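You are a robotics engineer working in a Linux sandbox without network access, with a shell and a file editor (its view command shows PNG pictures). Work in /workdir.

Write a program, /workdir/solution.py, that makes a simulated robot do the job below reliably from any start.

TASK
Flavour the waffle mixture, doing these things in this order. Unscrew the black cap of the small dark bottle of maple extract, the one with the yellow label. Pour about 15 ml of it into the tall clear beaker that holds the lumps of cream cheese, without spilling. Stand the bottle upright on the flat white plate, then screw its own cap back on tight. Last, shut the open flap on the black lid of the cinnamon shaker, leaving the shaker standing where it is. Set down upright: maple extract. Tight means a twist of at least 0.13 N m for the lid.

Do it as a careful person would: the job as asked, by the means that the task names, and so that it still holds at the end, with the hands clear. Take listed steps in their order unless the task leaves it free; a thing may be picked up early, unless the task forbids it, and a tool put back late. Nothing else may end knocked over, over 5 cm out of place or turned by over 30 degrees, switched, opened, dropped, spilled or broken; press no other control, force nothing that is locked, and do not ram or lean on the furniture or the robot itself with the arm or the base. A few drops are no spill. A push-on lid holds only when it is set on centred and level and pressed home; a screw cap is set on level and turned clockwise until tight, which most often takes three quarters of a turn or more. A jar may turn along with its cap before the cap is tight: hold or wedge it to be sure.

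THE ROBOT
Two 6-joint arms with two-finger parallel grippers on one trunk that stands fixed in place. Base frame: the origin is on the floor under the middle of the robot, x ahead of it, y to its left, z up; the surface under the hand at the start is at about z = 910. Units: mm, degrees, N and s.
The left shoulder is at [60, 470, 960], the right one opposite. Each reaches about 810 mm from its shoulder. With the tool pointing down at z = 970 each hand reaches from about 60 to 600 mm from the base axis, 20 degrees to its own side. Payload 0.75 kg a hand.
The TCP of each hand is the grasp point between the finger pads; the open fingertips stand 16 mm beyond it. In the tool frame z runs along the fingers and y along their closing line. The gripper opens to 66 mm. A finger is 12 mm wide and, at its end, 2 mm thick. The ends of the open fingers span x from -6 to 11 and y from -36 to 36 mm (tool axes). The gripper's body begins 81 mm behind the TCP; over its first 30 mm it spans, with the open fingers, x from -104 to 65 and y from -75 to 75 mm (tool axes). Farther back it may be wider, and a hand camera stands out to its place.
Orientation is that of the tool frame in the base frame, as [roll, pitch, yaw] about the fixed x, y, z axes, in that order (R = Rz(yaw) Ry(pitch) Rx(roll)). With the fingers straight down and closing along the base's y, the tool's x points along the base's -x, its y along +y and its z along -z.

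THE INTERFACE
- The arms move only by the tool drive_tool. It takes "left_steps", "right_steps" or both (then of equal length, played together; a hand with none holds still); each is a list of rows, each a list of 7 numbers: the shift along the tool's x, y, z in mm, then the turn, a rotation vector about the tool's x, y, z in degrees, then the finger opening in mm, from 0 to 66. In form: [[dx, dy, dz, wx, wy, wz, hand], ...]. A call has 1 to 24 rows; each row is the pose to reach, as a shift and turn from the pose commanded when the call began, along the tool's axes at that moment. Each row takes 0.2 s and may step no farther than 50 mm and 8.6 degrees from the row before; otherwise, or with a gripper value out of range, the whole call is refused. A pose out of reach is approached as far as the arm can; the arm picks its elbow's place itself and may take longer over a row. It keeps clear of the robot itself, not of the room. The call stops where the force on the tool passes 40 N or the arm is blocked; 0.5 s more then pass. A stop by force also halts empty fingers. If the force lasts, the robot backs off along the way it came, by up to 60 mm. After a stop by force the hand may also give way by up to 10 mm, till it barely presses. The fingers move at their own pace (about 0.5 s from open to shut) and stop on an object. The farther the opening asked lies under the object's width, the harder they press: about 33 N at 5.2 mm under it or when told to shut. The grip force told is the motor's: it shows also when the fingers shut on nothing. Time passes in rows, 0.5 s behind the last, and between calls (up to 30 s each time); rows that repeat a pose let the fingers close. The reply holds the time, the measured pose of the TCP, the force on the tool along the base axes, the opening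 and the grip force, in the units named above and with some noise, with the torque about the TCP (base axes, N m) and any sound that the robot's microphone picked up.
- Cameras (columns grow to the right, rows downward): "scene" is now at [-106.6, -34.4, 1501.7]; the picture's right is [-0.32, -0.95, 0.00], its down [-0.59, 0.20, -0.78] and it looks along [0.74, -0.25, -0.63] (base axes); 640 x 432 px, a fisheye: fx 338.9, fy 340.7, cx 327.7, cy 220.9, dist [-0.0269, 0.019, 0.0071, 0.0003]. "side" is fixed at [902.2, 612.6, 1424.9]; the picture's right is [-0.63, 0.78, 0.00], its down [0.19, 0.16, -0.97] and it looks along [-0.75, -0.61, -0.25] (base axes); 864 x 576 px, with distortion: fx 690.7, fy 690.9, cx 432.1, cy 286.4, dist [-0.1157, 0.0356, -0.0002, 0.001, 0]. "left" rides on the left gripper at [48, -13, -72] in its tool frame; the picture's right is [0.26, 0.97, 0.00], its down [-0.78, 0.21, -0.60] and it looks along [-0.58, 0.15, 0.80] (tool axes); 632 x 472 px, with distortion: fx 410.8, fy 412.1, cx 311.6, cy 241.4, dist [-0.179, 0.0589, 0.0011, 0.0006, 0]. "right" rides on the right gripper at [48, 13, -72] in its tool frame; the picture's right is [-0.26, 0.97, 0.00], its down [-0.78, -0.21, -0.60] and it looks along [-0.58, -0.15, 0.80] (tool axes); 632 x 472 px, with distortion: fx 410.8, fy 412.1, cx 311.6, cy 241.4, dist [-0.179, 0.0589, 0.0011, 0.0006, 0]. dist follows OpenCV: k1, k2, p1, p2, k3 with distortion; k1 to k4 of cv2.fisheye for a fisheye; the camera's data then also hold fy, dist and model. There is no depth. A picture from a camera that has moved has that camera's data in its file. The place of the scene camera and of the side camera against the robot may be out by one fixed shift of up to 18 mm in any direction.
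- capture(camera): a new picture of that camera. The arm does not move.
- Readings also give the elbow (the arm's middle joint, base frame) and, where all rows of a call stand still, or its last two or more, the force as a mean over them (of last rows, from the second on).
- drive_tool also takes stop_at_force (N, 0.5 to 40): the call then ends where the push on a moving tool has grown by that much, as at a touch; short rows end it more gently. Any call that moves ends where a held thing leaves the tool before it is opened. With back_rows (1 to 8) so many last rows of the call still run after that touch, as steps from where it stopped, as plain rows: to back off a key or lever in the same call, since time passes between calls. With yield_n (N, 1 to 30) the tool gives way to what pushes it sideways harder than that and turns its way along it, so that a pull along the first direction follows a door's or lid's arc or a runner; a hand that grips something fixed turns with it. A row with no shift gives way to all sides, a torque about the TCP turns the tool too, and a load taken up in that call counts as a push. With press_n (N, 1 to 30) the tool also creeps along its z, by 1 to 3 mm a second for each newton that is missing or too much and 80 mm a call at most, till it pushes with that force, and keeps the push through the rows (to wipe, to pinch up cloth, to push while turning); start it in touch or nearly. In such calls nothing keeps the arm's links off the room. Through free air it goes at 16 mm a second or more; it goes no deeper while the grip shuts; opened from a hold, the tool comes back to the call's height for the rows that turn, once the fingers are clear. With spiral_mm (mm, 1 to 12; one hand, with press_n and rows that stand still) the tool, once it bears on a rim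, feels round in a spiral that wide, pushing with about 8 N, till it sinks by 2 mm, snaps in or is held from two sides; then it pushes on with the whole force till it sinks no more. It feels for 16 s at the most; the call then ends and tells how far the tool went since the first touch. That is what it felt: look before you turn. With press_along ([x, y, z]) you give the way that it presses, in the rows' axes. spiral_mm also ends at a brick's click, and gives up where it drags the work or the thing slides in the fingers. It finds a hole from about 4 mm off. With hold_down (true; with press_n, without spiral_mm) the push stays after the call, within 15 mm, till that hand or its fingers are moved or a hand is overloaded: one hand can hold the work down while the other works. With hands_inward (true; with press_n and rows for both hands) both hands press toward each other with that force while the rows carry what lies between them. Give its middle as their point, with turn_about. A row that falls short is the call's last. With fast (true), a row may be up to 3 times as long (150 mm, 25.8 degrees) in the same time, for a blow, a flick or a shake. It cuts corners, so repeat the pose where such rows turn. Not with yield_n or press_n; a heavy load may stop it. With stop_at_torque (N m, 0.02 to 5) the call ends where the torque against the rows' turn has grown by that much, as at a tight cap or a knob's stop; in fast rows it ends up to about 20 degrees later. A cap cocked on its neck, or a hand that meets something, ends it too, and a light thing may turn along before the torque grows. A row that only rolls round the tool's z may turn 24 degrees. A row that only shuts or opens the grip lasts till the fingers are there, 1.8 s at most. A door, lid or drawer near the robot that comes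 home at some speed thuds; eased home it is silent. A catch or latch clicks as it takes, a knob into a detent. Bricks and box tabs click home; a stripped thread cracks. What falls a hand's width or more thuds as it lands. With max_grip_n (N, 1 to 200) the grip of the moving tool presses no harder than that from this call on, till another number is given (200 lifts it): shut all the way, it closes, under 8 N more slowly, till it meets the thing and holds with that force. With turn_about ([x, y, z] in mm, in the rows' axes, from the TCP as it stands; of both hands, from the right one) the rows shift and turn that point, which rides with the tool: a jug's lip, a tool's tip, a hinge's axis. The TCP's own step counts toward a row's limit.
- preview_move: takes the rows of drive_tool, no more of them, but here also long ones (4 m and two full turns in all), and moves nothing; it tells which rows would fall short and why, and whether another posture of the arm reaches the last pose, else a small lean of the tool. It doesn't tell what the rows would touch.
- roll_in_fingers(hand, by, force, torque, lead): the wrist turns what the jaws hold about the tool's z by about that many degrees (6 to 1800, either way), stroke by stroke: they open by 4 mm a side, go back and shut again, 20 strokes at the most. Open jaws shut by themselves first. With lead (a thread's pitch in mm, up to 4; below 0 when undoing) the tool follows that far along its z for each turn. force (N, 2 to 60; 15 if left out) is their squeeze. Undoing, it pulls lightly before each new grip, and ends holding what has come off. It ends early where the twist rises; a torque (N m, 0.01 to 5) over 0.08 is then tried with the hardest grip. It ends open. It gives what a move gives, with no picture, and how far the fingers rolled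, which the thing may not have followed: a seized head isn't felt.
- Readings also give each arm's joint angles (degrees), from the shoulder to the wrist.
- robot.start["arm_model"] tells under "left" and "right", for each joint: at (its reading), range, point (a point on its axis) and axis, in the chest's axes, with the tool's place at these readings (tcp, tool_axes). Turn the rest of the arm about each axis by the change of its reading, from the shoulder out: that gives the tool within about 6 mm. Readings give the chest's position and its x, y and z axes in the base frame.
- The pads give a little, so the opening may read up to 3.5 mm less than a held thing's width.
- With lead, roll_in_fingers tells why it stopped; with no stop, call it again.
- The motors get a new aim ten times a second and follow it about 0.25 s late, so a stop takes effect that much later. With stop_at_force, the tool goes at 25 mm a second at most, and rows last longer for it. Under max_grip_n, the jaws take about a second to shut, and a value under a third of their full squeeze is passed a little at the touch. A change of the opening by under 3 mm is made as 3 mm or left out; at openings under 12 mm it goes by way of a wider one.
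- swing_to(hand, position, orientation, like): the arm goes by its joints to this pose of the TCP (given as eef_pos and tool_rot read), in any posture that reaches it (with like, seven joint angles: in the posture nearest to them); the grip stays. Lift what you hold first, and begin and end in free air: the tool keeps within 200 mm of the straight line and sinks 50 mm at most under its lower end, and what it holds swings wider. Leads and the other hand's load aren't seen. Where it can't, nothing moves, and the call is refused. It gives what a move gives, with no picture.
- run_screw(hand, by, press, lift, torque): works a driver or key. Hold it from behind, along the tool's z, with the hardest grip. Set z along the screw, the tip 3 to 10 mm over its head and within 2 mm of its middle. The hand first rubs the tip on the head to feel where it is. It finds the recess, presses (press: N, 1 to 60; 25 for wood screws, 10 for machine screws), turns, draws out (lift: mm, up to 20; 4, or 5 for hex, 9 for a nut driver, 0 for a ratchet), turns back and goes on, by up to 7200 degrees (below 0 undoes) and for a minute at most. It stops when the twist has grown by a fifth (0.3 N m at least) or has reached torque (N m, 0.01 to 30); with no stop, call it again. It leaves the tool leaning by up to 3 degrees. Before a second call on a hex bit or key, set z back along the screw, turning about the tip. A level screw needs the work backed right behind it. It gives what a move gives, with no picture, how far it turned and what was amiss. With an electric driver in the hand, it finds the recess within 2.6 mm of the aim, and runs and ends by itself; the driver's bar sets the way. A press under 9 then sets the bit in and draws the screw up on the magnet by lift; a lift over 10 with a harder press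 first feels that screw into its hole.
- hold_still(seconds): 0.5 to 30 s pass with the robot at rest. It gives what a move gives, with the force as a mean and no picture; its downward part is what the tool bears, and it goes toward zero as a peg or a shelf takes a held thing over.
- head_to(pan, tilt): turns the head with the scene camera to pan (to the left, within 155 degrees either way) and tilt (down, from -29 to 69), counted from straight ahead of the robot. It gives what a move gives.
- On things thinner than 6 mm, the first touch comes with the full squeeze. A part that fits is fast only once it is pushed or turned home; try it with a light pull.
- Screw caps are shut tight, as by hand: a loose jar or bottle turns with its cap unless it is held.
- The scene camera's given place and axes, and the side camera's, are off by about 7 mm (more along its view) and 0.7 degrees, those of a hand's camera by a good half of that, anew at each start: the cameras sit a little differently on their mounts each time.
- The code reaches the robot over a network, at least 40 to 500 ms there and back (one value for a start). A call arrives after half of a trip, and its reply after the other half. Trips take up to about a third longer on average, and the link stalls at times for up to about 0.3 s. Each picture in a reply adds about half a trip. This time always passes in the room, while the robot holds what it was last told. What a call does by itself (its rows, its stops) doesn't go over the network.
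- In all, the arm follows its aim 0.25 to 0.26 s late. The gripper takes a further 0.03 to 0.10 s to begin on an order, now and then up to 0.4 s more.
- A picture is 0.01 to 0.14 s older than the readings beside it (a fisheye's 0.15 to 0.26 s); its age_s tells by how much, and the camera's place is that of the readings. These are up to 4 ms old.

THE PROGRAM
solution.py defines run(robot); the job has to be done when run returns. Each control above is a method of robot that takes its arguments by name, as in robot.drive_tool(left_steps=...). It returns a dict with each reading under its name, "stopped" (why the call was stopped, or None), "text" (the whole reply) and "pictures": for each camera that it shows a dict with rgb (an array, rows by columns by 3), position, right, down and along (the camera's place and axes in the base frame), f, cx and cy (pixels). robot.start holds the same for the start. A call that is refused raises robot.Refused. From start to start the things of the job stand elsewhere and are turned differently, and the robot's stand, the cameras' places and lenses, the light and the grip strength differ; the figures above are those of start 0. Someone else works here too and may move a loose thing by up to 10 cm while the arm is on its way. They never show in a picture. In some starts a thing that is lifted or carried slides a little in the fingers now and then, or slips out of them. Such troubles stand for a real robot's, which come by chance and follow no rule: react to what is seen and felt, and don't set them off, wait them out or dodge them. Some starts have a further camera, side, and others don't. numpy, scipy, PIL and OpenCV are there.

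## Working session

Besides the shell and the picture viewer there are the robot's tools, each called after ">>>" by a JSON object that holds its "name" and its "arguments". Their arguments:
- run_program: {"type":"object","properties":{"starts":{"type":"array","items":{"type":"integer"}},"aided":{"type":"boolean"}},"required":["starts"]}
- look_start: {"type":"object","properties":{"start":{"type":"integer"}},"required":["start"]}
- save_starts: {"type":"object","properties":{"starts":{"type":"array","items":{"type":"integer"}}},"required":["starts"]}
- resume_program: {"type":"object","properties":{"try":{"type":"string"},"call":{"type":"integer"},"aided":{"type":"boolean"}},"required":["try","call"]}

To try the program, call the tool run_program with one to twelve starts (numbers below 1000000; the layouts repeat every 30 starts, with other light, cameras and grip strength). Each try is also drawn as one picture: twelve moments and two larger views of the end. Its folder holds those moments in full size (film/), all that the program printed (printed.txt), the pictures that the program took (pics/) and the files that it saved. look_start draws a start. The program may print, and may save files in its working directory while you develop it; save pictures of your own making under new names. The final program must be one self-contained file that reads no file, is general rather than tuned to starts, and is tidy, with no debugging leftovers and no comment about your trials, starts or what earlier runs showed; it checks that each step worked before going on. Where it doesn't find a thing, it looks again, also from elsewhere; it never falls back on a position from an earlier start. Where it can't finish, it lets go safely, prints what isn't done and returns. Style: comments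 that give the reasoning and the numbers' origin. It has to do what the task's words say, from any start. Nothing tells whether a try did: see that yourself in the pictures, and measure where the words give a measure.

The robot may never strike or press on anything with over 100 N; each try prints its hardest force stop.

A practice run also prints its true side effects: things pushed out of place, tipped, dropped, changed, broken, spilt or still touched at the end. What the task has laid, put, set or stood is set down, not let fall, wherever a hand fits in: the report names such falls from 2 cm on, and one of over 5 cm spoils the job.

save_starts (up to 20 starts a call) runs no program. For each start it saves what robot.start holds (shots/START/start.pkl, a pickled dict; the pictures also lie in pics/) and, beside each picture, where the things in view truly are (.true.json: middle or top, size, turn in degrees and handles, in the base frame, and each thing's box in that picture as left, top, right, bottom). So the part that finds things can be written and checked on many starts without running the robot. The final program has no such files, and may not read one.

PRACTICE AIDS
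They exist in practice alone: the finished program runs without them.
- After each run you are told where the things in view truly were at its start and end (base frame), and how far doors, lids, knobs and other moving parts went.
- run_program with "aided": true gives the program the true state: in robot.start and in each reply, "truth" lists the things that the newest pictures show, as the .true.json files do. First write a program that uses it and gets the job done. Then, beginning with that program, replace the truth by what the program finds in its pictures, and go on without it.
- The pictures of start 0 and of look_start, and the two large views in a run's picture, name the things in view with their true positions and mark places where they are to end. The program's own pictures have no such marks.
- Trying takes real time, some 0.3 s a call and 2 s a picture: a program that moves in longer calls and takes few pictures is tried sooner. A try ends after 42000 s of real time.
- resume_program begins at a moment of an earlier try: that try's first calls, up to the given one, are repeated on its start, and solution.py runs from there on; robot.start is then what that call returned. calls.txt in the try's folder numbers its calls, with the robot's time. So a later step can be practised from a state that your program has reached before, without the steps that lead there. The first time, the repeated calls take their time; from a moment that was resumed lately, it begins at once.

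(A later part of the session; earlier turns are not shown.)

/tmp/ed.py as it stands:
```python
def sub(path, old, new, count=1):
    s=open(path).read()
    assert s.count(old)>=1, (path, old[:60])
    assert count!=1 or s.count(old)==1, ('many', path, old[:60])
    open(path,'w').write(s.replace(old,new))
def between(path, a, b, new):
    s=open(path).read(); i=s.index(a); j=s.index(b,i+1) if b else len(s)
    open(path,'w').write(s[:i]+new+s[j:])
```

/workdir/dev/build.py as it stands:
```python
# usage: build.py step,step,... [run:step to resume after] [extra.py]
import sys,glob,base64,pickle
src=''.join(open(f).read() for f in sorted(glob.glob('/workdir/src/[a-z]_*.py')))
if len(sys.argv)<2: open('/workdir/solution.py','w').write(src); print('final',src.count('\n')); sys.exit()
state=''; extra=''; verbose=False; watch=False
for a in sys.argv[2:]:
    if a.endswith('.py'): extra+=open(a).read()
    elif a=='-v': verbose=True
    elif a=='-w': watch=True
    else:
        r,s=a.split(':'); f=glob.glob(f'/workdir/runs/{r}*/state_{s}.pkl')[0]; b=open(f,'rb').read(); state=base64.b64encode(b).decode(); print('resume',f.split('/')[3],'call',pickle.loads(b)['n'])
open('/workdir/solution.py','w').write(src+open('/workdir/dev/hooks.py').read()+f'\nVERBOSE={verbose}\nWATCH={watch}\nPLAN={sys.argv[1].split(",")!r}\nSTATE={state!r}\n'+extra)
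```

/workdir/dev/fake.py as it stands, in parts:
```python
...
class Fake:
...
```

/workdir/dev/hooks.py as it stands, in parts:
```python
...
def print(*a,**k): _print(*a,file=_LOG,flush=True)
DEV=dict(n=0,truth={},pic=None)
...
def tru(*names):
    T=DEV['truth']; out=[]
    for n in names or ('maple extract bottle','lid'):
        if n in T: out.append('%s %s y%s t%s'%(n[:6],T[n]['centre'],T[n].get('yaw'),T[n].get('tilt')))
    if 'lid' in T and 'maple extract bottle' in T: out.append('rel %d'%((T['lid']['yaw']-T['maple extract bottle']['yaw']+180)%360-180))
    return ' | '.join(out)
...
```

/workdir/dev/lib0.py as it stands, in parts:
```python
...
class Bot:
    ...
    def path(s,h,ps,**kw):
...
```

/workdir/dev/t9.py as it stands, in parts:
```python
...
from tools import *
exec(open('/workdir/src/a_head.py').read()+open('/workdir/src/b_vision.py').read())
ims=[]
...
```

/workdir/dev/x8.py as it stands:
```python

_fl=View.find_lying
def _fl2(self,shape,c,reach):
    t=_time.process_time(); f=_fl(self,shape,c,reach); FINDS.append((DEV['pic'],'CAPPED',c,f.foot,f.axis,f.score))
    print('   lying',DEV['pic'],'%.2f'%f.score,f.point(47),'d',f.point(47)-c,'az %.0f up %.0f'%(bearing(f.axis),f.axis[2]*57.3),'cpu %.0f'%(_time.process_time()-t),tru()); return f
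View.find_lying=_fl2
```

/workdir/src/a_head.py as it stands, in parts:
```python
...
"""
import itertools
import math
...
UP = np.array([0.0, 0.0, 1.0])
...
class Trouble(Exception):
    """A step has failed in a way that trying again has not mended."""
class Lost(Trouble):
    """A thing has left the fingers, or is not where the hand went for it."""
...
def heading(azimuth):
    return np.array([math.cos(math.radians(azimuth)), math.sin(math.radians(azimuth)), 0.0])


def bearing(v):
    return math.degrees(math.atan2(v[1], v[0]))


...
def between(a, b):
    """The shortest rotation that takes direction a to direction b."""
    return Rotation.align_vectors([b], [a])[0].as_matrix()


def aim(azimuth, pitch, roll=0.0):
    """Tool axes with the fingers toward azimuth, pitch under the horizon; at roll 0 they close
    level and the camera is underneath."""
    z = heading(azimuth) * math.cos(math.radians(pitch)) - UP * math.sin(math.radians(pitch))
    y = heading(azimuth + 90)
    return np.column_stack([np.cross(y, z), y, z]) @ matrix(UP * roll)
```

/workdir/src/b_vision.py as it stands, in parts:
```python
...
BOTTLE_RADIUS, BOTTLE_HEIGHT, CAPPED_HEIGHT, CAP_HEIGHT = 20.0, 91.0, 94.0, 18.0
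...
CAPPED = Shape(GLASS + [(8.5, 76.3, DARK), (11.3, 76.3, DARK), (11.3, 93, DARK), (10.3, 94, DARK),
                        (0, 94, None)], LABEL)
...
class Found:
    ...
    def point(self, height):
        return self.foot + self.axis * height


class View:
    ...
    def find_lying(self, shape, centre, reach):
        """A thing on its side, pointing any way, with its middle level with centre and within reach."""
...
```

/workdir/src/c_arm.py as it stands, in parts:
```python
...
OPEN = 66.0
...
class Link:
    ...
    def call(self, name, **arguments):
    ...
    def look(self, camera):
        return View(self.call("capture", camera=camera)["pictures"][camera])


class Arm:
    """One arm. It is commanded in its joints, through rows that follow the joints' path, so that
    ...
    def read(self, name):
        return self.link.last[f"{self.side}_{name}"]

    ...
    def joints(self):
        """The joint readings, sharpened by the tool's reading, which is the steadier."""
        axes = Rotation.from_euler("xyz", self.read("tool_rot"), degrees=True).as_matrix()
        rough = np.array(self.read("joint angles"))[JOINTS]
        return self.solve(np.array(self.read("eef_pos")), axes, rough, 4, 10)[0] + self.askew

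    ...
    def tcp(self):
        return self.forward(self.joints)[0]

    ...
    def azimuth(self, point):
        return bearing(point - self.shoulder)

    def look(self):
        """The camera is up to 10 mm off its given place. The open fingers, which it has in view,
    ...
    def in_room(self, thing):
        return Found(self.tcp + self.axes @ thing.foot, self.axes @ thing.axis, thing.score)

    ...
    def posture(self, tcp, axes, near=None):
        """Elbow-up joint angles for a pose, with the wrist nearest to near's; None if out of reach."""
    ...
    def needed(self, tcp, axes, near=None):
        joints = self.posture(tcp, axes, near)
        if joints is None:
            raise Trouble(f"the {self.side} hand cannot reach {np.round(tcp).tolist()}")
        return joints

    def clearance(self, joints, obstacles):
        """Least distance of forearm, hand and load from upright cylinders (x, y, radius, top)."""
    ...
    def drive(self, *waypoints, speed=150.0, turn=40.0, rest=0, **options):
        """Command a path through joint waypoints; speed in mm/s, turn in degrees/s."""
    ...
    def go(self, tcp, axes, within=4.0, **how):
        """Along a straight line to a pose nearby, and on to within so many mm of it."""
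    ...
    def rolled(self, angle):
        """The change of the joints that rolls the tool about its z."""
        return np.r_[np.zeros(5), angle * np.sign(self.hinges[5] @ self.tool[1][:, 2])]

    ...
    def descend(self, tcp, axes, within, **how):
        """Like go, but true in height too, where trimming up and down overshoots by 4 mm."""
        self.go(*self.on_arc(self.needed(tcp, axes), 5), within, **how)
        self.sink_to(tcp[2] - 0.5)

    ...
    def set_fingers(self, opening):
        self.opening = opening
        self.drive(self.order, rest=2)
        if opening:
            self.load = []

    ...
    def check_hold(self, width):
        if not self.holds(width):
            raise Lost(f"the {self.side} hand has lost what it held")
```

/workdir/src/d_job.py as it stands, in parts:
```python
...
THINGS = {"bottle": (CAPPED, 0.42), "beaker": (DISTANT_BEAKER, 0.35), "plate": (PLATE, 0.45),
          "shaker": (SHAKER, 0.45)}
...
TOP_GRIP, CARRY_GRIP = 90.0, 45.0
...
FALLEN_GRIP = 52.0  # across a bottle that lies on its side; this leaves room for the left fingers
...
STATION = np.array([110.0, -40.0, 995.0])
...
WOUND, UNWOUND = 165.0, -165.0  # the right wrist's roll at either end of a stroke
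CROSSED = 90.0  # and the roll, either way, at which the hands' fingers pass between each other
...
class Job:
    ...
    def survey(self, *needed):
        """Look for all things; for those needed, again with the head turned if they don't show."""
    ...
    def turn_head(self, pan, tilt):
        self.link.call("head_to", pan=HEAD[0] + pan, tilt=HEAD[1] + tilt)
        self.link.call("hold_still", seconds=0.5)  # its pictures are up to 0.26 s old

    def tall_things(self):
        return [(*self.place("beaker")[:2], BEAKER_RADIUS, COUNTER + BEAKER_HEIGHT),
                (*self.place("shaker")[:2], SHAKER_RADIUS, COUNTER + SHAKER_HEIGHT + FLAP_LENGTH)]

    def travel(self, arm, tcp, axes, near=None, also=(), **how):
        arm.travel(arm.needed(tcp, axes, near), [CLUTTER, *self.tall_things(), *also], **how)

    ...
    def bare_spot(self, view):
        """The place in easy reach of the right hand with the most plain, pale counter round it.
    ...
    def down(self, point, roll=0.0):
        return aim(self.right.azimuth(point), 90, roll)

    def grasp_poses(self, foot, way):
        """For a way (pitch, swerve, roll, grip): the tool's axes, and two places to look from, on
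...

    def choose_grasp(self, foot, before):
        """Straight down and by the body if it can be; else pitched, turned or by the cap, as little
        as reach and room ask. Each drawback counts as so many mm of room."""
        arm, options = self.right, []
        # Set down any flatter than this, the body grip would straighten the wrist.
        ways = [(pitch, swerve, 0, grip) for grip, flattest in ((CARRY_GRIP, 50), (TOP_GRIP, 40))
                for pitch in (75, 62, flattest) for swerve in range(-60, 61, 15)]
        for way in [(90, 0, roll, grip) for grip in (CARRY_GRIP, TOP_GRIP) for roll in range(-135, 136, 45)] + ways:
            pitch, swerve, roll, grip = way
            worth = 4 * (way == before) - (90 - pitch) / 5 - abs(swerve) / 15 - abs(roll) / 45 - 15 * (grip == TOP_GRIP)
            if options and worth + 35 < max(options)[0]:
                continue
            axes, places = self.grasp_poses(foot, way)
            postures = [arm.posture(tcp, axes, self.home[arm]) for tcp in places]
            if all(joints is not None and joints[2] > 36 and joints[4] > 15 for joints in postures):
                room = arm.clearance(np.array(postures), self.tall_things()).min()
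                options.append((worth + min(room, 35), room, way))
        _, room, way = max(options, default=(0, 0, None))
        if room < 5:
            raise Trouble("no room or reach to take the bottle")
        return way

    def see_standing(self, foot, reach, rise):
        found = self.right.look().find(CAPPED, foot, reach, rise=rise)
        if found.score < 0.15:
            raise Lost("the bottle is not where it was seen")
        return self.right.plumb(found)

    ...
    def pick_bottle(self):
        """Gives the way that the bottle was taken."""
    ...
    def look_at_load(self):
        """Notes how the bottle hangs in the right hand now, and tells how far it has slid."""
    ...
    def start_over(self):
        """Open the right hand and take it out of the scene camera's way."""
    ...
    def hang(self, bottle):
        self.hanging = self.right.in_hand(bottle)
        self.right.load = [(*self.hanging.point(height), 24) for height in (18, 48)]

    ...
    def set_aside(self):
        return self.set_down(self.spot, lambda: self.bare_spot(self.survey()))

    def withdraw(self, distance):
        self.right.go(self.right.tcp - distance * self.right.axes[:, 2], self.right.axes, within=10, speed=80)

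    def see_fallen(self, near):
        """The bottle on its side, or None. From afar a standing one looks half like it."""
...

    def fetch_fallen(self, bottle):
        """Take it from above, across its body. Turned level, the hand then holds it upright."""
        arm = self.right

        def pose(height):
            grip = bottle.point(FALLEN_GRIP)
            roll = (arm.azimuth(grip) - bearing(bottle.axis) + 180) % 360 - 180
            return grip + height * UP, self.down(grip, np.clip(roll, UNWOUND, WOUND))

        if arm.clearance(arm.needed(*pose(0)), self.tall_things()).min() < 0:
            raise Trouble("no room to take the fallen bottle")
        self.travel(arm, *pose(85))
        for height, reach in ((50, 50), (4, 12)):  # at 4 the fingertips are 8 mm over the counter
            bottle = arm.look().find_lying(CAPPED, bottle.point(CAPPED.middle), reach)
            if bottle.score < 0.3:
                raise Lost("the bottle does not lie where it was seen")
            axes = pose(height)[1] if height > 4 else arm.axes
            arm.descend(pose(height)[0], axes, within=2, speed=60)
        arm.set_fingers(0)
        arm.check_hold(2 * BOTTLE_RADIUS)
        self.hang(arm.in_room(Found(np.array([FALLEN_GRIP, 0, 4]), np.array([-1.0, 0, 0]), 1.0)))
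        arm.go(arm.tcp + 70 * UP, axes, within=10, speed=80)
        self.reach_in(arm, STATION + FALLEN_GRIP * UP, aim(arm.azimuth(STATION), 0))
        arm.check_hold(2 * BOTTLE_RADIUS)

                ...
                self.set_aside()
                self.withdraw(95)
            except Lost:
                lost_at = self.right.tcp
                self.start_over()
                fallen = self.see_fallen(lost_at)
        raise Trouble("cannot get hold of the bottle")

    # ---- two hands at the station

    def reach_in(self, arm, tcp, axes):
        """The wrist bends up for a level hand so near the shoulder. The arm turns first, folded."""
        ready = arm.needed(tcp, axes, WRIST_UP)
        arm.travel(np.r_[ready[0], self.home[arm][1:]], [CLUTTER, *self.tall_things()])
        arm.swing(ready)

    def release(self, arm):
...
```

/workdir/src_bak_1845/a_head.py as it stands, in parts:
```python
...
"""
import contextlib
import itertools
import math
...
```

```bash
cd /workdir; cp -r src src_bak_0140; cat > /tmp/e1.py <<'EOF'
exec(open('/tmp/ed.py').read())
P='/workdir/src/d_job.py'
between(P,"    def choose_grasp(self","    def see_standing",'''    def room_for(self, foot, way):
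        """The least clearance in the poses of a grasp, if all of them are well within reach."""
        arm = self.right
        axes, places = self.grasp_poses(foot, way)
        postures = [arm.posture(tcp, axes, self.home[arm]) for tcp in places]
        if any(joints is None or joints[2] < 36 or joints[4] < 15 for joints in postures):
            return -math.inf
        return arm.clearance(np.array(postures), self.tall_things()).min()

    def choose_grasp(self, foot, before):
        """Straight down and by the body if it can be; else pitched, turned or by the cap, as little
        as reach and room ask. Each drawback counts as so many mm of room."""
        ways = [(90, 0, roll, grip) for grip in (CARRY_GRIP, TOP_GRIP) for roll in range(-135, 136, 45)]
        # Set down any flatter than this, the body grip would straighten the wrist.
        ways += [(pitch, swerve, 0, grip) for grip, flattest in ((CARRY_GRIP, 50), (TOP_GRIP, 40))
                 for pitch in (75, 62, flattest) for swerve in range(-60, 61, 15)]
        best = (-math.inf, 0, None)
        for way in ways:
            pitch, swerve, roll, grip = way
            worth = 4 * (way == before) - (90 - pitch) / 5 - abs(swerve) / 15 - abs(roll) / 45 - 15 * (grip == TOP_GRIP)
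            if worth + 35 > best[0] and (room := self.room_for(foot, way)) > 5:
                best = max(best, (worth + min(room, 35), room, way))
        if not best[2]:
            raise Trouble("no room or reach to take the bottle")
        return best[2]

''')
between(P,"    def fetch_fallen(self","    # ---- two hands",'''    def across(self, bottle, pitch, swerve):
        """The place and the way to close the fingers across a lying bottle, with their tips about
        8 mm over the counter. The camera is on the foot's side, or under a pitched hand."""
        under = bottle.point(FALLEN_GRIP if pitch == 90 else 35) - BOTTLE_RADIUS * UP
        roll = bearing(-bottle.axis @ aim(self.right.azimuth(under) + swerve, pitch))
        if pitch == 90:
            return under, (pitch, swerve, np.clip(roll, UNWOUND, WOUND), BOTTLE_RADIUS + 4)
        return under, (pitch, swerve, (roll + 90) % 180 - 90, BOTTLE_RADIUS + 9)

    def fetch_fallen(self, bottle):
        """Taken from straight above, it is upright in a level hand and goes to the station.
        If it can only be taken aslant, it is laid on the bare spot. Tells which was done."""
        arm = self.right

        def dip(slant):
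            """By how many mm one open fingertip is lower than the middle between them."""
            return OPEN / 2 * abs(self.grasp_poses(*self.across(bottle, *slant))[0][2, 1])

        slants = sorted(itertools.product((75, 62, 50), range(-60, 61, 10)), key=dip)
        slant = next((slant for slant in [(90, 0), *slants]
                      if dip(slant) < 10 and self.room_for(*self.across(bottle, *slant)) > 0), None)
        if not slant:
            raise Trouble("no room or reach to take the fallen bottle")
        axes, places = self.grasp_poses(*self.across(bottle, *slant))
        self.travel(arm, places[0], axes, self.home[arm])
        for step, reach in ((1, 50), (2, 12)):
            bottle = arm.look().find_lying(CAPPED, bottle.point(CAPPED.middle), reach)
            if bottle.score < 0.3:
                raise Lost("the bottle does not lie where it was seen")
            axes, places = self.grasp_poses(*self.across(bottle, *slant))
            arm.descend(places[step], axes if step == 1 else arm.axes, within=2, speed=60)
        arm.set_fingers(0)
        arm.check_hold(2 * BOTTLE_RADIUS)
        if from_above := slant[0] == 90:
            self.hang(arm.in_room(Found(np.array([FALLEN_GRIP, 0, 4]), np.array([-1.0, 0, 0]), 1.0)))
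        else:
            self.hang(Found(self.across(bottle, *slant)[0], UP, 1.0))
        arm.go(places[3], axes, within=10, speed=80)
        if from_above:
            self.reach_in(arm, STATION + FALLEN_GRIP * UP, aim(arm.azimuth(STATION), 0))
            arm.check_hold(2 * BOTTLE_RADIUS)
        else:
            self.set_aside()
        return from_above

    def fetch_standing(self):
        """The left hand can take a standing bottle only if the right one holds its body from
        straight above. A bottle that allows no such grip is first moved to the bare spot."""
        for _ in range(3):
            pitch, _, _, grip = self.pick_bottle()
            if pitch == 90 and grip == CARRY_GRIP:
                self.travel(self.right, STATION + CARRY_GRIP * UP, self.down(STATION, CROSSED), speed=120)
                self.look_at_load()
                return True
            self.set_aside()
            self.withdraw(95)
        return False

    def fetch_bottle(self):
        self.turn_head(0, 0)
        self.bare_spot(self.survey(*THINGS))
        fallen = None
        for _ in range(8):
            with contextlib.suppress(Lost):
                if self.fetch_fallen(fallen) if fallen else self.fetch_standing():
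                    return
            left_at = self.right.tcp
            self.start_over()
            fallen = self.see_fallen(left_at)
        raise Trouble("cannot get hold of the bottle")

''')
sub('/workdir/src/a_head.py',"import itertools","import contextlib\nimport itertools")
sub('/workdir/src/g_flap.py',"-165","-150",0)
EOF
python3 /tmp/e1.py; sed -n 1,14p src/g_flap.py
cat > dev/t40.py <<'EOF'
import sys; sys.path.insert(0,'/workdir/dev')
from fake import *
import time
job=Job(Fake(101))
job.seen=dict(beaker=np.array([500,200,910.]),shaker=np.array([500,300,910.]),plate=np.array([400,-300,910.]))
for r in (540,580,620,660,690):
    row=[]
    for off in range(0,360,30):
        az=36
        mid=job.right.shoulder+r*heading(az); mid[2]=930
        ax=heading(az+off); bottle=Found(mid-47*ax,ax,1)
        dip=lambda s: 33*abs(job.grasp_poses(*job.across(bottle,*s))[0][2,1])
        sl=sorted(itertools.product((75,62,50),range(-60,61,10)),key=dip)
        s=next((s for s in [(90,0),*sl] if dip(s)<10 and job.room_for(*job.across(bottle,*s))>0),None)
        row.append('%s/%d'%(s,dip(s)) if s else '-')
    print(r,' '.join(row))
EOF
time python3 dev/t40.py
```

```text
    # ---- the shaker

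    def look_at_lid(self):
        """The lid's middle, the way to its open half, and the tool's axes. Pitched, and rolled to
        have its camera on top, the hand looks straight down and reaches farthest."""
        arm = self.left
        for _ in range(4):
            self.survey("shaker")
            lid = self.place("shaker") + UP * SHAKER_HEIGHT
            azimuth = arm.azimuth(lid)
            axes = next((axes for axes in (aim(azimuth, pitch, -150) for pitch in (55, 45))
                         if arm.posture(lid + 90 * UP + 50 * heading(azimuth), axes) is not None), aim(azimuth, 35, -150))
            for height, reach in ((90, 60), (55, 15)):
540 (90, 0)/0 (90, 0)/0 (75, 60)/0 (75, -60)/4 (75, -60)/0 (75, -30)/0 (75, 0)/0 (75, 30)/0 (75, 60)/0 (75, 60)/4 (75, -60)/0 (90, 0)/0
580 (75, 0)/0 (75, 30)/0 (75, 60)/0 (75, -40)/6 (62, -60)/0 (75, -30)/0 (75, 0)/0 (75, 30)/0 (62, 60)/0 (75, 40)/6 (75, -60)/0 (75, -30)/0
620 (75, 0)/0 (62, 30)/0 (50, 60)/0 - (50, -60)/0 (62, -30)/0 (62, 0)/0 (62, 30)/0 (50, 60)/0 - (50, -60)/0 (62, -30)/0
660 (62, 0)/0 (62, 30)/0 (50, 40)/9 - (50, -40)/8 (50, -30)/0 (50, 0)/0 (50, 30)/0 (50, 40)/8 - (50, -40)/9 (62, -30)/0
690 (50, 0)/0 (50, 30)/0 - - - (50, -20)/4 (50, 0)/0 (50, 20)/4 - - - (50, -30)/0
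real	0m31.329s
user	0m31.189s
sys	0m0.164s
```

```bash
cd /workdir; cat > /tmp/e2.py <<'EOF'
exec(open('/tmp/ed.py').read())
P='/workdir/src/g_flap.py'
between(P,"            azimuth = arm.azimuth(lid)","                self.travel(arm",'''            beyond = lid + 90 * UP + 50 * heading(arm.azimuth(lid))
            pitch = next((p for p in (55, 45) if arm.posture(beyond, aim(arm.azimuth(lid), p, -160)) is not None), 35)
            for height, reach in ((90, 60), (55, 15)):
                axes = aim(arm.azimuth(lid), pitch, -160)
''')
EOF
python3 /tmp/e2.py; sed -n 1,32p src/g_flap.py
cat > dev/x11.py <<'EOF'

# topples the bottle on purpose at its first lift
_go=Arm.go
def _go2(self,tcp,axes,*a,**k):
    if self.side=='right' and self.load and self.opening==0 and 'dropped' not in DEV and k.get('speed')==80:
        DEV['dropped']=1; goal=self.needed(tcp,axes); o=self.order
        rnd=np.random.default_rng(int(self.tcp[0]*10))
        self.drive(o+.35*(goal-o),speed=80)
        self.drive(self.order+self.rolled(rnd.choice([-40,40])) if self.axes[2,2]>-.9 else self.order+np.array([0,0,0,0,-25,0]))
        self.opening=OPEN
        try: self.drive(self.order,rest=3)
        except Lost: pass
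        self.link.call('hold_still',seconds=1); self.link.look('scene'); print('dropped',DEV['n'],self.tcp,tru())
        raise Lost('dropped')
    return _go(self,tcp,axes,*a,**k)
Arm.go=_go2
_ff=Job.fetch_fallen
def _ff2(self,b):
    t=_time.process_time(); r=_ff(self,b); self.link.look('scene'); print('   fallen fetched',r,DEV['n'],tru()); return r
Job.fetch_fallen=_ff2
EOF
python3 dev/build.py fetch_bottle,hand_to_left dev/x4.py dev/x8.py dev/x11.py; grep -h "   way" runs/05[89]_*/log.txt | awk '{print $2,$3,$4,$5}' | sort | uniq -c; for d in runs/05[6789]_*; do echo $d $(grep -m1 "   way" $d/log.txt | cut -c1-28); done | grep -v "(90"
```

```text
    # ---- the shaker

    def look_at_lid(self):
        """The lid's middle, the way to its open half, and the tool's axes. Pitched, and rolled to
        have its camera on top, the hand looks straight down and reaches farthest."""
        arm = self.left
        for _ in range(4):
            self.survey("shaker")
            lid = self.place("shaker") + UP * SHAKER_HEIGHT
            beyond = lid + 90 * UP + 50 * heading(arm.azimuth(lid))
            pitch = next((p for p in (55, 45) if arm.posture(beyond, aim(arm.azimuth(lid), p, -160)) is not None), 35)
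            for height, reach in ((90, 60), (55, 15)):
                axes = aim(arm.azimuth(lid), pitch, -160)
                self.travel(arm, lid + height * UP - axes @ FINGERTIP, axes, self.home[arm])
                view = arm.look()
                found = view.find(LID, lid, reach, lean=2, rise=reach / 3 + 5)
                lid = found.foot
                if found.score < 0.3:
                    break
            else:
                # The open half is a brown sieve; the rest is black.
                angles = np.arange(0, 360, 10)
                r, g, _ = view.at(view.rgb, lid + np.array([ring(radius, -2, angles) for radius in range(10, 25, 2)])).T
                brown = np.nan_to_num(r - g).mean(1) @ [heading(angle) for angle in angles]
                return lid, unit(brown), axes
            self.go_home(arm)
        raise Trouble("the left hand cannot see the shaker")

    def shut_flap(self):
        """The flap is hinged across the lid's middle. The shut fingers come down behind it, fold it
        over and press near its edge, which is still over the shaker's foot, till it clicks."""
      3 (50, -30, 0, 45.0)
      3 (50, -45, 0, 45.0)
     12 (50, 0, 0, 45.0)
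      6 (50, 60, 0, 45.0)
      4 (62, 0, 0, 45.0)
      9 (62, 60, 0, 45.0)
     12 (75, 0, 0, 45.0)
      3 (75, 45, 0, 45.0)
      4 (90, 0, -45, 45.0)
     44 (90, 0, 0, 45.0)
      4 (90, 0, 45, 45.0)
      2 (90, 0, 90, 45.0)
runs/056_start74
runs/057_start74
runs/058_start49 way (50, 0, 0, 45.0) cpu
runs/058_start61 way (62, 60, 0, 45.0) cpu
runs/058_start62 way (62, 0, 0, 45.0) cpu
runs/058_start68 way (50, -30, 0, 45.0) cp
runs/058_start69 way (75, 0, 0, 45.0) cpu
runs/058_start70 way (50, -45, 0, 45.0) cp
runs/058_start72 way (50, 60, 0, 45.0) cpu
runs/058_start75 way (75, 45, 0, 45.0) cpu
runs/058_start76 way (75, 0, 0, 45.0) cpu
runs/058_start90 way (75, 0, 0, 45.0) cpu
runs/059_start101 way (50, 0, 0, 45.0) cpu
runs/059_start72 way (50, 60, 0, 45.0) cpu
runs/059_start76 way (75, 0, 0, 45.0) cpu
runs/059_start79 way (50, 0, 0, 45.0) cpu
runs/059_start91 way (62, 60, 0, 45.0) cpu
runs/059_start93 way (50, 0, 0, 45.0) cpu
```

>>> {"name": "run_program", "arguments": {"starts": [101,49,61,62,68,70,72,75,93,64], "aided": true}}

```text
start 101: the program ran to its end; ended at 67 s after 29 calls; force stops 0; side effects: extract tipped; picture: runs/060_start101/film.png
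truly, at the start (base frame, mm): maple extract bottle middle [562.0, -35.0, 955.0], turned 61.0 degrees; mixing beaker middle [605.0, 125.0, 1005.0], turned 98.0 degrees; side plate middle [535.0, -244.0, 920.0], turned 134.0 degrees; cinnamon shaker flap middle [579.0, 280.0, 1055.0], turned to 88.0 degrees (shut 0.0, open 110.0); cinnamon shaker cap middle [580.0, 280.0, 1029.0], turned -90.0 degrees; cinnamon shaker middle [580.0, 280.0, 972.0], turned -90.0 degrees
truly, at the end (base frame, mm): maple extract bottle middle [599.0, -46.0, 930.0], turned 44.0 degrees; mixing beaker middle [605.0, 125.0, 1005.0], turned 98.0 degrees; side plate middle [535.0, -244.0, 920.0], turned 134.0 degrees; cinnamon shaker flap middle [579.0, 280.0, 1055.0], turned to 88.0 degrees (shut 0.0, open 110.0); cinnamon shaker cap middle [580.0, 280.0, 1029.0], turned -90.0 degrees; cinnamon shaker middle [580.0, 280.0, 972.0], turned -90.0 degrees
truly, parts that move: cinnamon shaker flap turns from 0 (shut) to 110 (open) degrees: 88 at the start, 88 to 88 on the way, 88 at the end; blender button slides from 0 (shut) to 3 (open) mm: -0 at the start, -0 to -0 on the way, -0 at the end; left gadget drawer slides from 0 (shut) to 360 (open) mm: 0 at the start, 0 to 0 on the way, 0 at the end; blender beater disc turns from 0 (shut) to 360 (open) degrees: -0 at the start, -0 to -0 on the way, -0 at the end
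 fallen bottle")
<run_path>.Trouble: no room or reach to take the fallen bottle

start 49: the program ran to its end; ended at 326 s after 171 calls; force stops 0; side effects: extract is still touched; picture: runs/060_start49/film.png
truly, at the start (base frame, mm): maple extract bottle middle [420.0, 98.0, 955.0], turned -37.0 degrees; mixing beaker middle [544.0, 172.0, 1005.0], turned 51.0 degrees; side plate middle [485.0, -251.0, 920.0], turned -15.0 degrees; cinnamon shaker flap middle [529.0, 330.0, 1055.0], turned to 88.0 degrees (shut 0.0, open 110.0); cinnamon shaker cap middle [530.0, 330.0, 1029.0], turned -90.0 degrees; cinnamon shaker middle [530.0, 330.0, 972.0], turned -90.0 degrees; lid middle [420.0, 98.0, 995.0], turned -37.0 degrees; cream cheese slice middle [555.0, 163.0, 971.0]; cream cheese lump middle [542.0, 169.0, 939.0]
truly, at the end (base frame, mm): maple extract bottle middle [113.0, -43.0, 1042.0], turned -66.0 degrees; mixing beaker middle [544.0, 172.0, 1005.0], turned 51.0 degrees; side plate middle [485.0, -251.0, 920.0], turned -15.0 degrees; cinnamon shaker flap middle [529.0, 330.0, 1055.0], turned to 88.0 degrees (shut 0.0, open 110.0); lid middle [112.0, -43.0, 1082.0], turned -66.0 degrees
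truly, parts that move: cinnamon shaker flap turns from 0 (shut) to 110 (open) degrees: 88 at the start, 88 to 88 on the way, 88 at the end; blender button slides from 0 (shut) to 3 (open) mm: -0 at the start, -0 to -0 on the way, -0 at the end; left gadget drawer slides from 0 (shut) to 360 (open) mm: 0 at the start, 0 to 0 on the way, 0 at the end; cutlery drawer slides from 0 (shut) to 360 (open) mm: 0 at the start, 0 to 0 on the way, 0 at the end; right gadget drawer slides from 0 (shut) to 360 (open) mm: 0 at the start, 0 to 0 on the way, 0 at the end; blender beater disc turns from 0 (shut) to 360 (open) degrees: -0 at the start, -0 to -0 on the way, -0 at the end

start 61: the program ran to its end; ended at 181 s after 105 calls; force stops 0; side effects: extract is still touched; picture: runs/060_start61/film.png
truly, at the start (base frame, mm): maple extract bottle middle [551.0, -137.0, 955.0], turned 64.0 degrees; mixing beaker middle [419.0, -100.0, 1005.0], turned 9.0 degrees; side plate middle [445.0, -391.0, 920.0], turned 161.0 degrees; cinnamon shaker flap middle [479.0, 80.0, 1055.0], turned to 88.0 degrees (shut 0.0, open 110.0); tongs middle [614.0, -531.0, 925.0], turned -90.0 degrees; cream cheese slice middle [421.0, -115.0, 971.0]; blender button middle [675.0, -332.0, 969.0], slid to -0.0 (shut 0.0, open 3.0); stick blender middle [675.0, -441.0, 940.0], turned -90.0 degrees; cream cheese lump middle [415.0, -101.0, 939.0]; lid middle [551.0, -137.0, 995.0], turned 64.0 degrees
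truly, at the end (base frame, mm): maple extract bottle middle [102.0, -33.0, 1034.0], turned -6.0 degrees; mixing beaker middle [419.0, -100.0, 1005.0], turned 9.0 degrees; side plate middle [445.0, -391.0, 920.0], turned 161.0 degrees; cinnamon shaker flap middle [479.0, 80.0, 1055.0], turned to 88.0 degrees (shut 0.0, open 110.0); lid middle [102.0, -33.0, 1074.0], turned -6.0 degrees; cream cheese lump middle [415.0, -101.0, 939.0]; cream cheese slice middle [421.0, -115.0, 971.0]; cinnamon shaker middle [480.0, 80.0, 972.0], turned -90.0 degrees; cinnamon shaker cap middle [480.0, 80.0, 1029.0], turned -90.0 degrees
truly, parts that move: cinnamon shaker flap turns from 0 (shut) to 110 (open) degrees: 88 at the start, 88 to 88 on the way, 88 at the end; blender button slides from 0 (shut) to 3 (open) mm: -0 at the start, -0 to -0 on the way, -0 at the end; left gadget drawer slides from 0 (shut) to 360 (open) mm: 0 at the start, 0 to 0 on the way, 0 at the end; right gadget drawer slides from 0 (shut) to 360 (open) mm: 0 at the start, 0 to 0 on the way, 0 at the end

start 62: the program ran to its end; ended at 68 s after 36 calls; force stops 0; side effects: extract tipped; extract/cap was dropped, not set down; extract was dropped, not set down; picture: runs/060_start62/film.png
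truly, at the start (base frame, mm): maple extract bottle middle [265.0, -144.0, 955.0], turned -91.0 degrees; mixing beaker middle [316.0, 0.0, 1005.0], turned 110.0 degrees; side plate middle [335.0, -310.0, 920.0], turned -104.0 degrees; cinnamon shaker flap middle [379.0, 180.0, 1055.0], turned to 88.0 degrees (shut 0.0, open 110.0); tongs middle [514.0, -431.0, 925.0], turned -90.0 degrees; cinnamon shaker cap middle [380.0, 180.0, 1029.0], turned -90.0 degrees; cereal bowl middle [564.0, 377.0, 962.0], turned -90.0 degrees; cinnamon shaker middle [380.0, 180.0, 972.0], turned -90.0 degrees; lid middle [265.0, -144.0, 995.0], turned -91.0 degrees; stick blender middle [575.0, -341.0, 940.0], turned -90.0 degrees; blender button middle [575.0, -232.0, 969.0], slid to -0.0 (shut 0.0, open 3.0)
truly, at the end (base frame, mm): maple extract bottle middle [311.0, -161.0, 20.0], turned -151.0 degrees; mixing beaker middle [316.0, 0.0, 1005.0], turned 110.0 degrees; side plate middle [335.0, -310.0, 920.0], turned -104.0 degrees; cinnamon shaker flap middle [379.0, 180.0, 1055.0], turned to 88.0 degrees (shut 0.0, open 110.0); cinnamon shaker cap middle [380.0, 180.0, 1029.0], turned -90.0 degrees; tongs middle [514.0, -431.0, 925.0], turned -90.0 degrees; cereal bowl middle [564.0, 377.0, 962.0], turned -90.0 degrees; cinnamon shaker middle [380.0, 180.0, 972.0], turned -90.0 degrees; stick blender middle [575.0, -341.0, 940.0], turned -90.0 degrees; blender button middle [575.0, -232.0, 969.0], slid to -0.0 (shut 0.0, open 3.0)
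truly, parts that move: cinnamon shaker flap turns from 0 (shut) to 110 (open) degrees: 88 at the start, 88 to 88 on the way, 88 at the end; blender button slides from 0 (shut) to 3 (open) mm: -0 at the start, -0 to -0 on the way, -0 at the end; left gadget drawer slides from 0 (shut) to 360 (open) mm: 0 at the start, 0 to 0 on the way, 0 at the end; cutlery drawer slides from 0 (shut) to 360 (open) mm: 0 at the start, 0 to 0 on the way, 0 at the end
ble(f"cannot find the {missing[0]}")
<run_path>.Trouble: cannot find the bottle

start 68: the program ran to its end; ended at 208 s after 104 calls; force stops 0; side effects: extract is still touched; picture: runs/060_start68/film.png
truly, at the start (base frame, mm): maple extract bottle middle [364.0, 30.0, 955.0], turned -102.0 degrees; mixing beaker middle [450.0, 46.0, 1005.0], turned -90.0 degrees; side plate middle [342.0, -172.0, 920.0], turned 19.0 degrees; cinnamon shaker flap middle [379.0, 180.0, 1055.0], turned to 88.0 degrees (shut 0.0, open 110.0); tongs middle [514.0, -431.0, 925.0], turned -90.0 degrees; cinnamon shaker cap middle [380.0, 180.0, 1029.0], turned -90.0 degrees; cereal bowl middle [564.0, 377.0, 962.0], turned -90.0 degrees; cinnamon shaker middle [380.0, 180.0, 972.0], turned -90.0 degrees; stick blender middle [575.0, -341.0, 940.0], turned -90.0 degrees; blender button middle [575.0, -232.0, 969.0], slid to -0.0 (shut 0.0, open 3.0); paper towel middle [640.0, -638.0, 911.0], its own corners [[503.0, -568.0, 911.0], [508.0, -718.0, 911.0], [777.0, -708.0, 911.0], [772.0, -558.0, 911.0]], 100% lying open
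truly, at the end (base frame, mm): maple extract bottle middle [106.0, -32.0, 1031.0], turned -168.0 degrees; mixing beaker middle [450.0, 46.0, 1005.0], turned -90.0 degrees; side plate middle [342.0, -172.0, 920.0], turned 19.0 degrees; cinnamon shaker flap middle [379.0, 180.0, 1055.0], turned to 88.0 degrees (shut 0.0, open 110.0); lid middle [105.0, -32.0, 1071.0], turned -168.0 degrees; cream cheese slice middle [436.0, 46.0, 971.0]; cinnamon shaker middle [380.0, 180.0, 972.0], turned -90.0 degrees; cinnamon shaker cap middle [380.0, 180.0, 1029.0], turned -90.0 degrees; cream cheese lump middle [450.0, 50.0, 939.0]; sweetener bottle cap middle [518.0, -15.0, 917.0], turned -90.0 degrees
truly, parts that move: cinnamon shaker flap turns from 0 (shut) to 110 (open) degrees: 88 at the start, 88 to 88 on the way, 88 at the end; blender button slides from 0 (shut) to 3 (open) mm: -0 at the start, -0 to -0 on the way, -0 at the end; cutlery drawer slides from 0 (shut) to 360 (open) mm: 0 at the start, 0 to 0 on the way, 0 at the end; left gadget drawer slides from 0 (shut) to 360 (open) mm: 0 at the start, 0 to 0 on the way, 0 at the end; right gadget drawer slides from 0 (shut) to 360 (open) mm: 0 at the start, 0 to 0 on the way, 0 at the end; blender beater disc turns from 0 (shut) to 360 (open) degrees: -0 at the start, -0 to -0 on the way, -0 at the end

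start 70: the program ran to its end; ended at 163 s after 88 calls; force stops 0; side effects: extract is still touched; picture: runs/060_start70/film.png
truly, at the start (base frame, mm): maple extract bottle middle [368.0, -5.0, 955.0], turned 11.0 degrees; mixing beaker middle [474.0, -24.0, 1005.0], turned -24.0 degrees; side plate middle [414.0, -222.0, 920.0], turned -115.0 degrees; cinnamon shaker flap middle [429.0, 130.0, 1055.0], turned to 88.0 degrees (shut 0.0, open 110.0); tongs middle [564.0, -481.0, 925.0], turned -90.0 degrees; cinnamon shaker cap middle [430.0, 130.0, 1029.0], turned -90.0 degrees; cereal bowl middle [614.0, 327.0, 962.0], turned -90.0 degrees; blender beater disc middle [625.0, -567.0, 940.0], turned to -0.0 degrees (shut 0.0, open 360.0); cinnamon shaker middle [430.0, 130.0, 972.0], turned -90.0 degrees; stick blender middle [625.0, -391.0, 940.0], turned -90.0 degrees; blender button middle [625.0, -282.0, 969.0], slid to -0.0 (shut 0.0, open 3.0)
truly, at the end (base frame, mm): maple extract bottle middle [103.0, -32.0, 1031.0], turned -46.0 degrees; mixing beaker middle [474.0, -24.0, 1005.0], turned -24.0 degrees; side plate middle [414.0, -222.0, 920.0], turned -115.0 degrees; cinnamon shaker flap middle [429.0, 130.0, 1055.0], turned to 88.0 degrees (shut 0.0, open 110.0); lid middle [103.0, -31.0, 1071.0], turned -46.0 degrees; cream cheese slice middle [467.0, -38.0, 971.0]; cinnamon shaker middle [430.0, 130.0, 972.0], turned -90.0 degrees; cinnamon shaker cap middle [430.0, 130.0, 1029.0], turned -90.0 degrees; cream cheese lump middle [470.0, -23.0, 939.0]
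truly, parts that move: cinnamon shaker flap turns from 0 (shut) to 110 (open) degrees: 88 at the start, 88 to 88 on the way, 88 at the end; blender beater disc turns from 0 (shut) to 360 (open) degrees: -0 at the start, -0 to -0 on the way, -0 at the end; blender button slides from 0 (shut) to 3 (open) mm: -0 at the start, -0 to -0 on the way, -0 at the end; cutlery drawer slides from 0 (shut) to 360 (open) mm: 0 at the start, 0 to 0 on the way, 0 at the end; left gadget drawer slides from 0 (shut) to 360 (open) mm: 0 at the start, 0 to 0 on the way, 0 at the end; right gadget drawer slides from 0 (shut) to 360 (open) mm: 0 at the start, 0 to 0 on the way, 0 at the end

start 72: the program ran to its end; ended at 253 s after 107 calls; force stops 0; side effects: extract is still touched; picture: runs/060_start72/film.png
truly, at the start (base frame, mm): maple extract bottle middle [498.0, -167.0, 955.0], turned -158.0 degrees; mixing beaker middle [479.0, -65.0, 1005.0], turned 83.0 degrees; side plate middle [410.0, -331.0, 920.0], turned -4.0 degrees; cinnamon shaker flap middle [429.0, 130.0, 1055.0], turned to 88.0 degrees (shut 0.0, open 110.0); tongs middle [564.0, -481.0, 925.0], turned -90.0 degrees; cinnamon shaker cap middle [430.0, 130.0, 1029.0], turned -90.0 degrees; lid middle [498.0, -167.0, 995.0], turned -158.0 degrees; cereal bowl middle [614.0, 327.0, 962.0], turned -90.0 degrees; cinnamon shaker middle [430.0, 130.0, 972.0], turned -90.0 degrees; stick blender middle [625.0, -391.0, 940.0], turned -90.0 degrees; blender button middle [625.0, -282.0, 969.0], slid to -0.0 (shut 0.0, open 3.0)
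truly, at the end (base frame, mm): maple extract bottle middle [125.0, -46.0, 1033.0], turned 173.0 degrees; mixing beaker middle [479.0, -65.0, 1005.0], turned 83.0 degrees; side plate middle [410.0, -331.0, 920.0], turned -4.0 degrees; cinnamon shaker flap middle [429.0, 130.0, 1055.0], turned to 88.0 degrees (shut 0.0, open 110.0); lid middle [126.0, -52.0, 1072.0], turned 173.0 degrees; cinnamon shaker cap middle [430.0, 130.0, 1029.0], turned -90.0 degrees; cinnamon shaker middle [430.0, 130.0, 972.0], turned -90.0 degrees; cream cheese lump middle [479.0, -69.0, 939.0]; cream cheese slice middle [494.0, -67.0, 971.0]
truly, parts that move: cinnamon shaker flap turns from 0 (shut) to 110 (open) degrees: 88 at the start, 88 to 88 on the way, 88 at the end; blender button slides from 0 (shut) to 3 (open) mm: -0 at the start, -0 to -0 on the way, -0 at the end; left gadget drawer slides from 0 (shut) to 360 (open) mm: 0 at the start, 0 to 0 on the way, 0 at the end; right gadget drawer slides from 0 (shut) to 360 (open) mm: 0 at the start, 0 to 0 on the way, 0 at the end

start 75: the program ran to its end; ended at 188 s after 101 calls; force stops 0; side effects: extract is still touched; picture: runs/060_start75/film.png
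truly, at the start (base frame, mm): maple extract bottle middle [540.0, -167.0, 955.0], turned 131.0 degrees; mixing beaker middle [403.0, -79.0, 1005.0], turned 164.0 degrees; side plate middle [460.0, -373.0, 920.0], turned -148.0 degrees; cinnamon shaker flap middle [479.0, 80.0, 1055.0], turned to 88.0 degrees (shut 0.0, open 110.0); tongs middle [614.0, -531.0, 925.0], turned -90.0 degrees; lid middle [540.0, -167.0, 995.0], turned 131.0 degrees; blender button middle [675.0, -332.0, 969.0], slid to -0.0 (shut 0.0, open 3.0); cinnamon shaker cap middle [480.0, 80.0, 1029.0], turned -90.0 degrees; stick blender middle [675.0, -441.0, 940.0], turned -90.0 degrees
truly, at the end (base frame, mm): maple extract bottle middle [112.0, -38.0, 1032.0], turned -35.0 degrees; mixing beaker middle [403.0, -79.0, 1005.0], turned 164.0 degrees; side plate middle [460.0, -373.0, 920.0], turned -148.0 degrees; cinnamon shaker flap middle [479.0, 80.0, 1055.0], turned to 88.0 degrees (shut 0.0, open 110.0); lid middle [110.0, -37.0, 1072.0], turned -35.0 degrees; cream cheese slice middle [408.0, -65.0, 971.0]; cream cheese lump middle [407.0, -80.0, 939.0]; cinnamon shaker middle [480.0, 80.0, 972.0], turned -90.0 degrees; cinnamon shaker cap middle [480.0, 80.0, 1029.0], turned -90.0 degrees
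truly, parts that move: cinnamon shaker flap turns from 0 (shut) to 110 (open) degrees: 88 at the start, 88 to 88 on the way, 88 at the end; blender button slides from 0 (shut) to 3 (open) mm: -0 at the start, -0 to -0 on the way, -0 at the end; left gadget drawer slides from 0 (shut) to 360 (open) mm: 0 at the start, 0 to 0 on the way, 0 at the end; right gadget drawer slides from 0 (shut) to 360 (open) mm: 0 at the start, 0 to 0 on the way, 0 at the end

start 93: the program ran to its end; ended at 159 s after 87 calls; force stops 0; side effects: extract is still touched; picture: runs/060_start93/film.png
truly, at the start (base frame, mm): maple extract bottle middle [457.0, 2.0, 955.0], turned 72.0 degrees; mixing beaker middle [496.0, 120.0, 1005.0], turned 5.0 degrees; side plate middle [385.0, -221.0, 920.0], turned 52.0 degrees; cinnamon shaker flap middle [429.0, 230.0, 1055.0], turned to 88.0 degrees (shut 0.0, open 110.0); cinnamon shaker cap middle [430.0, 230.0, 1029.0], turned -90.0 degrees; cinnamon shaker middle [430.0, 230.0, 972.0], turned -90.0 degrees; tongs middle [564.0, -381.0, 925.0], turned -90.0 degrees; cereal bowl middle [614.0, 427.0, 962.0], turned -90.0 degrees
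truly, at the end (base frame, mm): maple extract bottle middle [103.0, -36.0, 1039.0], turned 66.0 degrees; mixing beaker middle [496.0, 120.0, 1005.0], turned 5.0 degrees; side plate middle [385.0, -221.0, 920.0], turned 52.0 degrees; cinnamon shaker flap middle [429.0, 230.0, 1055.0], turned to 88.0 degrees (shut 0.0, open 110.0); lid middle [103.0, -37.0, 1079.0], turned 66.0 degrees; cream cheese slice middle [497.0, 106.0, 971.0]; cinnamon shaker middle [430.0, 230.0, 972.0], turned -90.0 degrees; cinnamon shaker cap middle [430.0, 230.0, 1029.0], turned -90.0 degrees; cream cheese lump middle [492.0, 120.0, 939.0]
truly, parts that move: cinnamon shaker flap turns from 0 (shut) to 110 (open) degrees: 88 at the start, 88 to 88 on the way, 88 at the end; blender button slides from 0 (shut) to 3 (open) mm: -0 at the start, -0 to -0 on the way, -0 at the end; left gadget drawer slides from 0 (shut) to 360 (open) mm: 0 at the start, 0 to 0 on the way, 0 at the end; cutlery drawer slides from 0 (shut) to 360 (open) mm: 0 at the start, 0 to 0 on the way, 0 at the end; right gadget drawer slides from 0 (shut) to 360 (open) mm: 0 at the start, 0 to 0 on the way, 0 at the end

start 64: the program ran to its end; ended at 118 s after 48 calls; force stops 0; side effects: extract is still touched; picture: runs/060_start64/film.png
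truly, at the start (base frame, mm): maple extract bottle middle [296.0, -269.0, 955.0], turned 83.0 degrees; mixing beaker middle [340.0, -63.0, 1005.0], turned -180.0 degrees; side plate middle [345.0, -424.0, 920.0], turned -66.0 degrees; cinnamon shaker flap middle [379.0, 130.0, 1055.0], turned to 88.0 degrees (shut 0.0, open 110.0); lid middle [296.0, -269.0, 995.0], turned 83.0 degrees; tongs middle [514.0, -481.0, 925.0], turned -90.0 degrees; cereal bowl middle [564.0, 327.0, 962.0], turned -90.0 degrees; cinnamon shaker cap middle [380.0, 130.0, 1029.0], turned -90.0 degrees; stick blender middle [575.0, -391.0, 940.0], turned -90.0 degrees; blender button middle [575.0, -282.0, 969.0], slid to -0.0 (shut 0.0, open 3.0); cinnamon shaker middle [380.0, 130.0, 972.0], turned -90.0 degrees; left gadget drawer middle [447.0, -343.0, 758.0], slid to 0.0 (shut 0.0, open 360.0)
truly, at the end (base frame, mm): maple extract bottle middle [107.0, -36.0, 1030.0], turned -61.0 degrees; mixing beaker middle [340.0, -63.0, 1005.0], turned -180.0 degrees; side plate middle [345.0, -424.0, 920.0], turned -66.0 degrees; cinnamon shaker flap middle [379.0, 130.0, 1055.0], turned to 88.0 degrees (shut 0.0, open 110.0); lid middle [105.0, -36.0, 1070.0], turned -61.0 degrees; cream cheese slice middle [340.0, -49.0, 971.0]; cream cheese lump middle [344.0, -63.0, 939.0]; cinnamon shaker middle [380.0, 130.0, 972.0], turned -90.0 degrees; cinnamon shaker cap middle [380.0, 130.0, 1029.0], turned -90.0 degrees; sweetener bottle cap middle [518.0, -65.0, 917.0], turned -90.0 degrees; cutlery drawer middle [446.0, 115.0, 758.0], slid to 0.0 (shut 0.0, open 360.0)
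truly, parts that move: cinnamon shaker flap turns from 0 (shut) to 110 (open) degrees: 88 at the start, 88 to 88 on the way, 88 at the end; blender button slides from 0 (shut) to 3 (open) mm: -0 at the start, -0 to -0 on the way, -0 at the end; left gadget drawer slides from 0 (shut) to 360 (open) mm: 0 at the start, 0 to 0 on the way, 0 at the end; cutlery drawer slides from 0 (shut) to 360 (open) mm: 0 at the start, 0 to 0 on the way, 0 at the end
```

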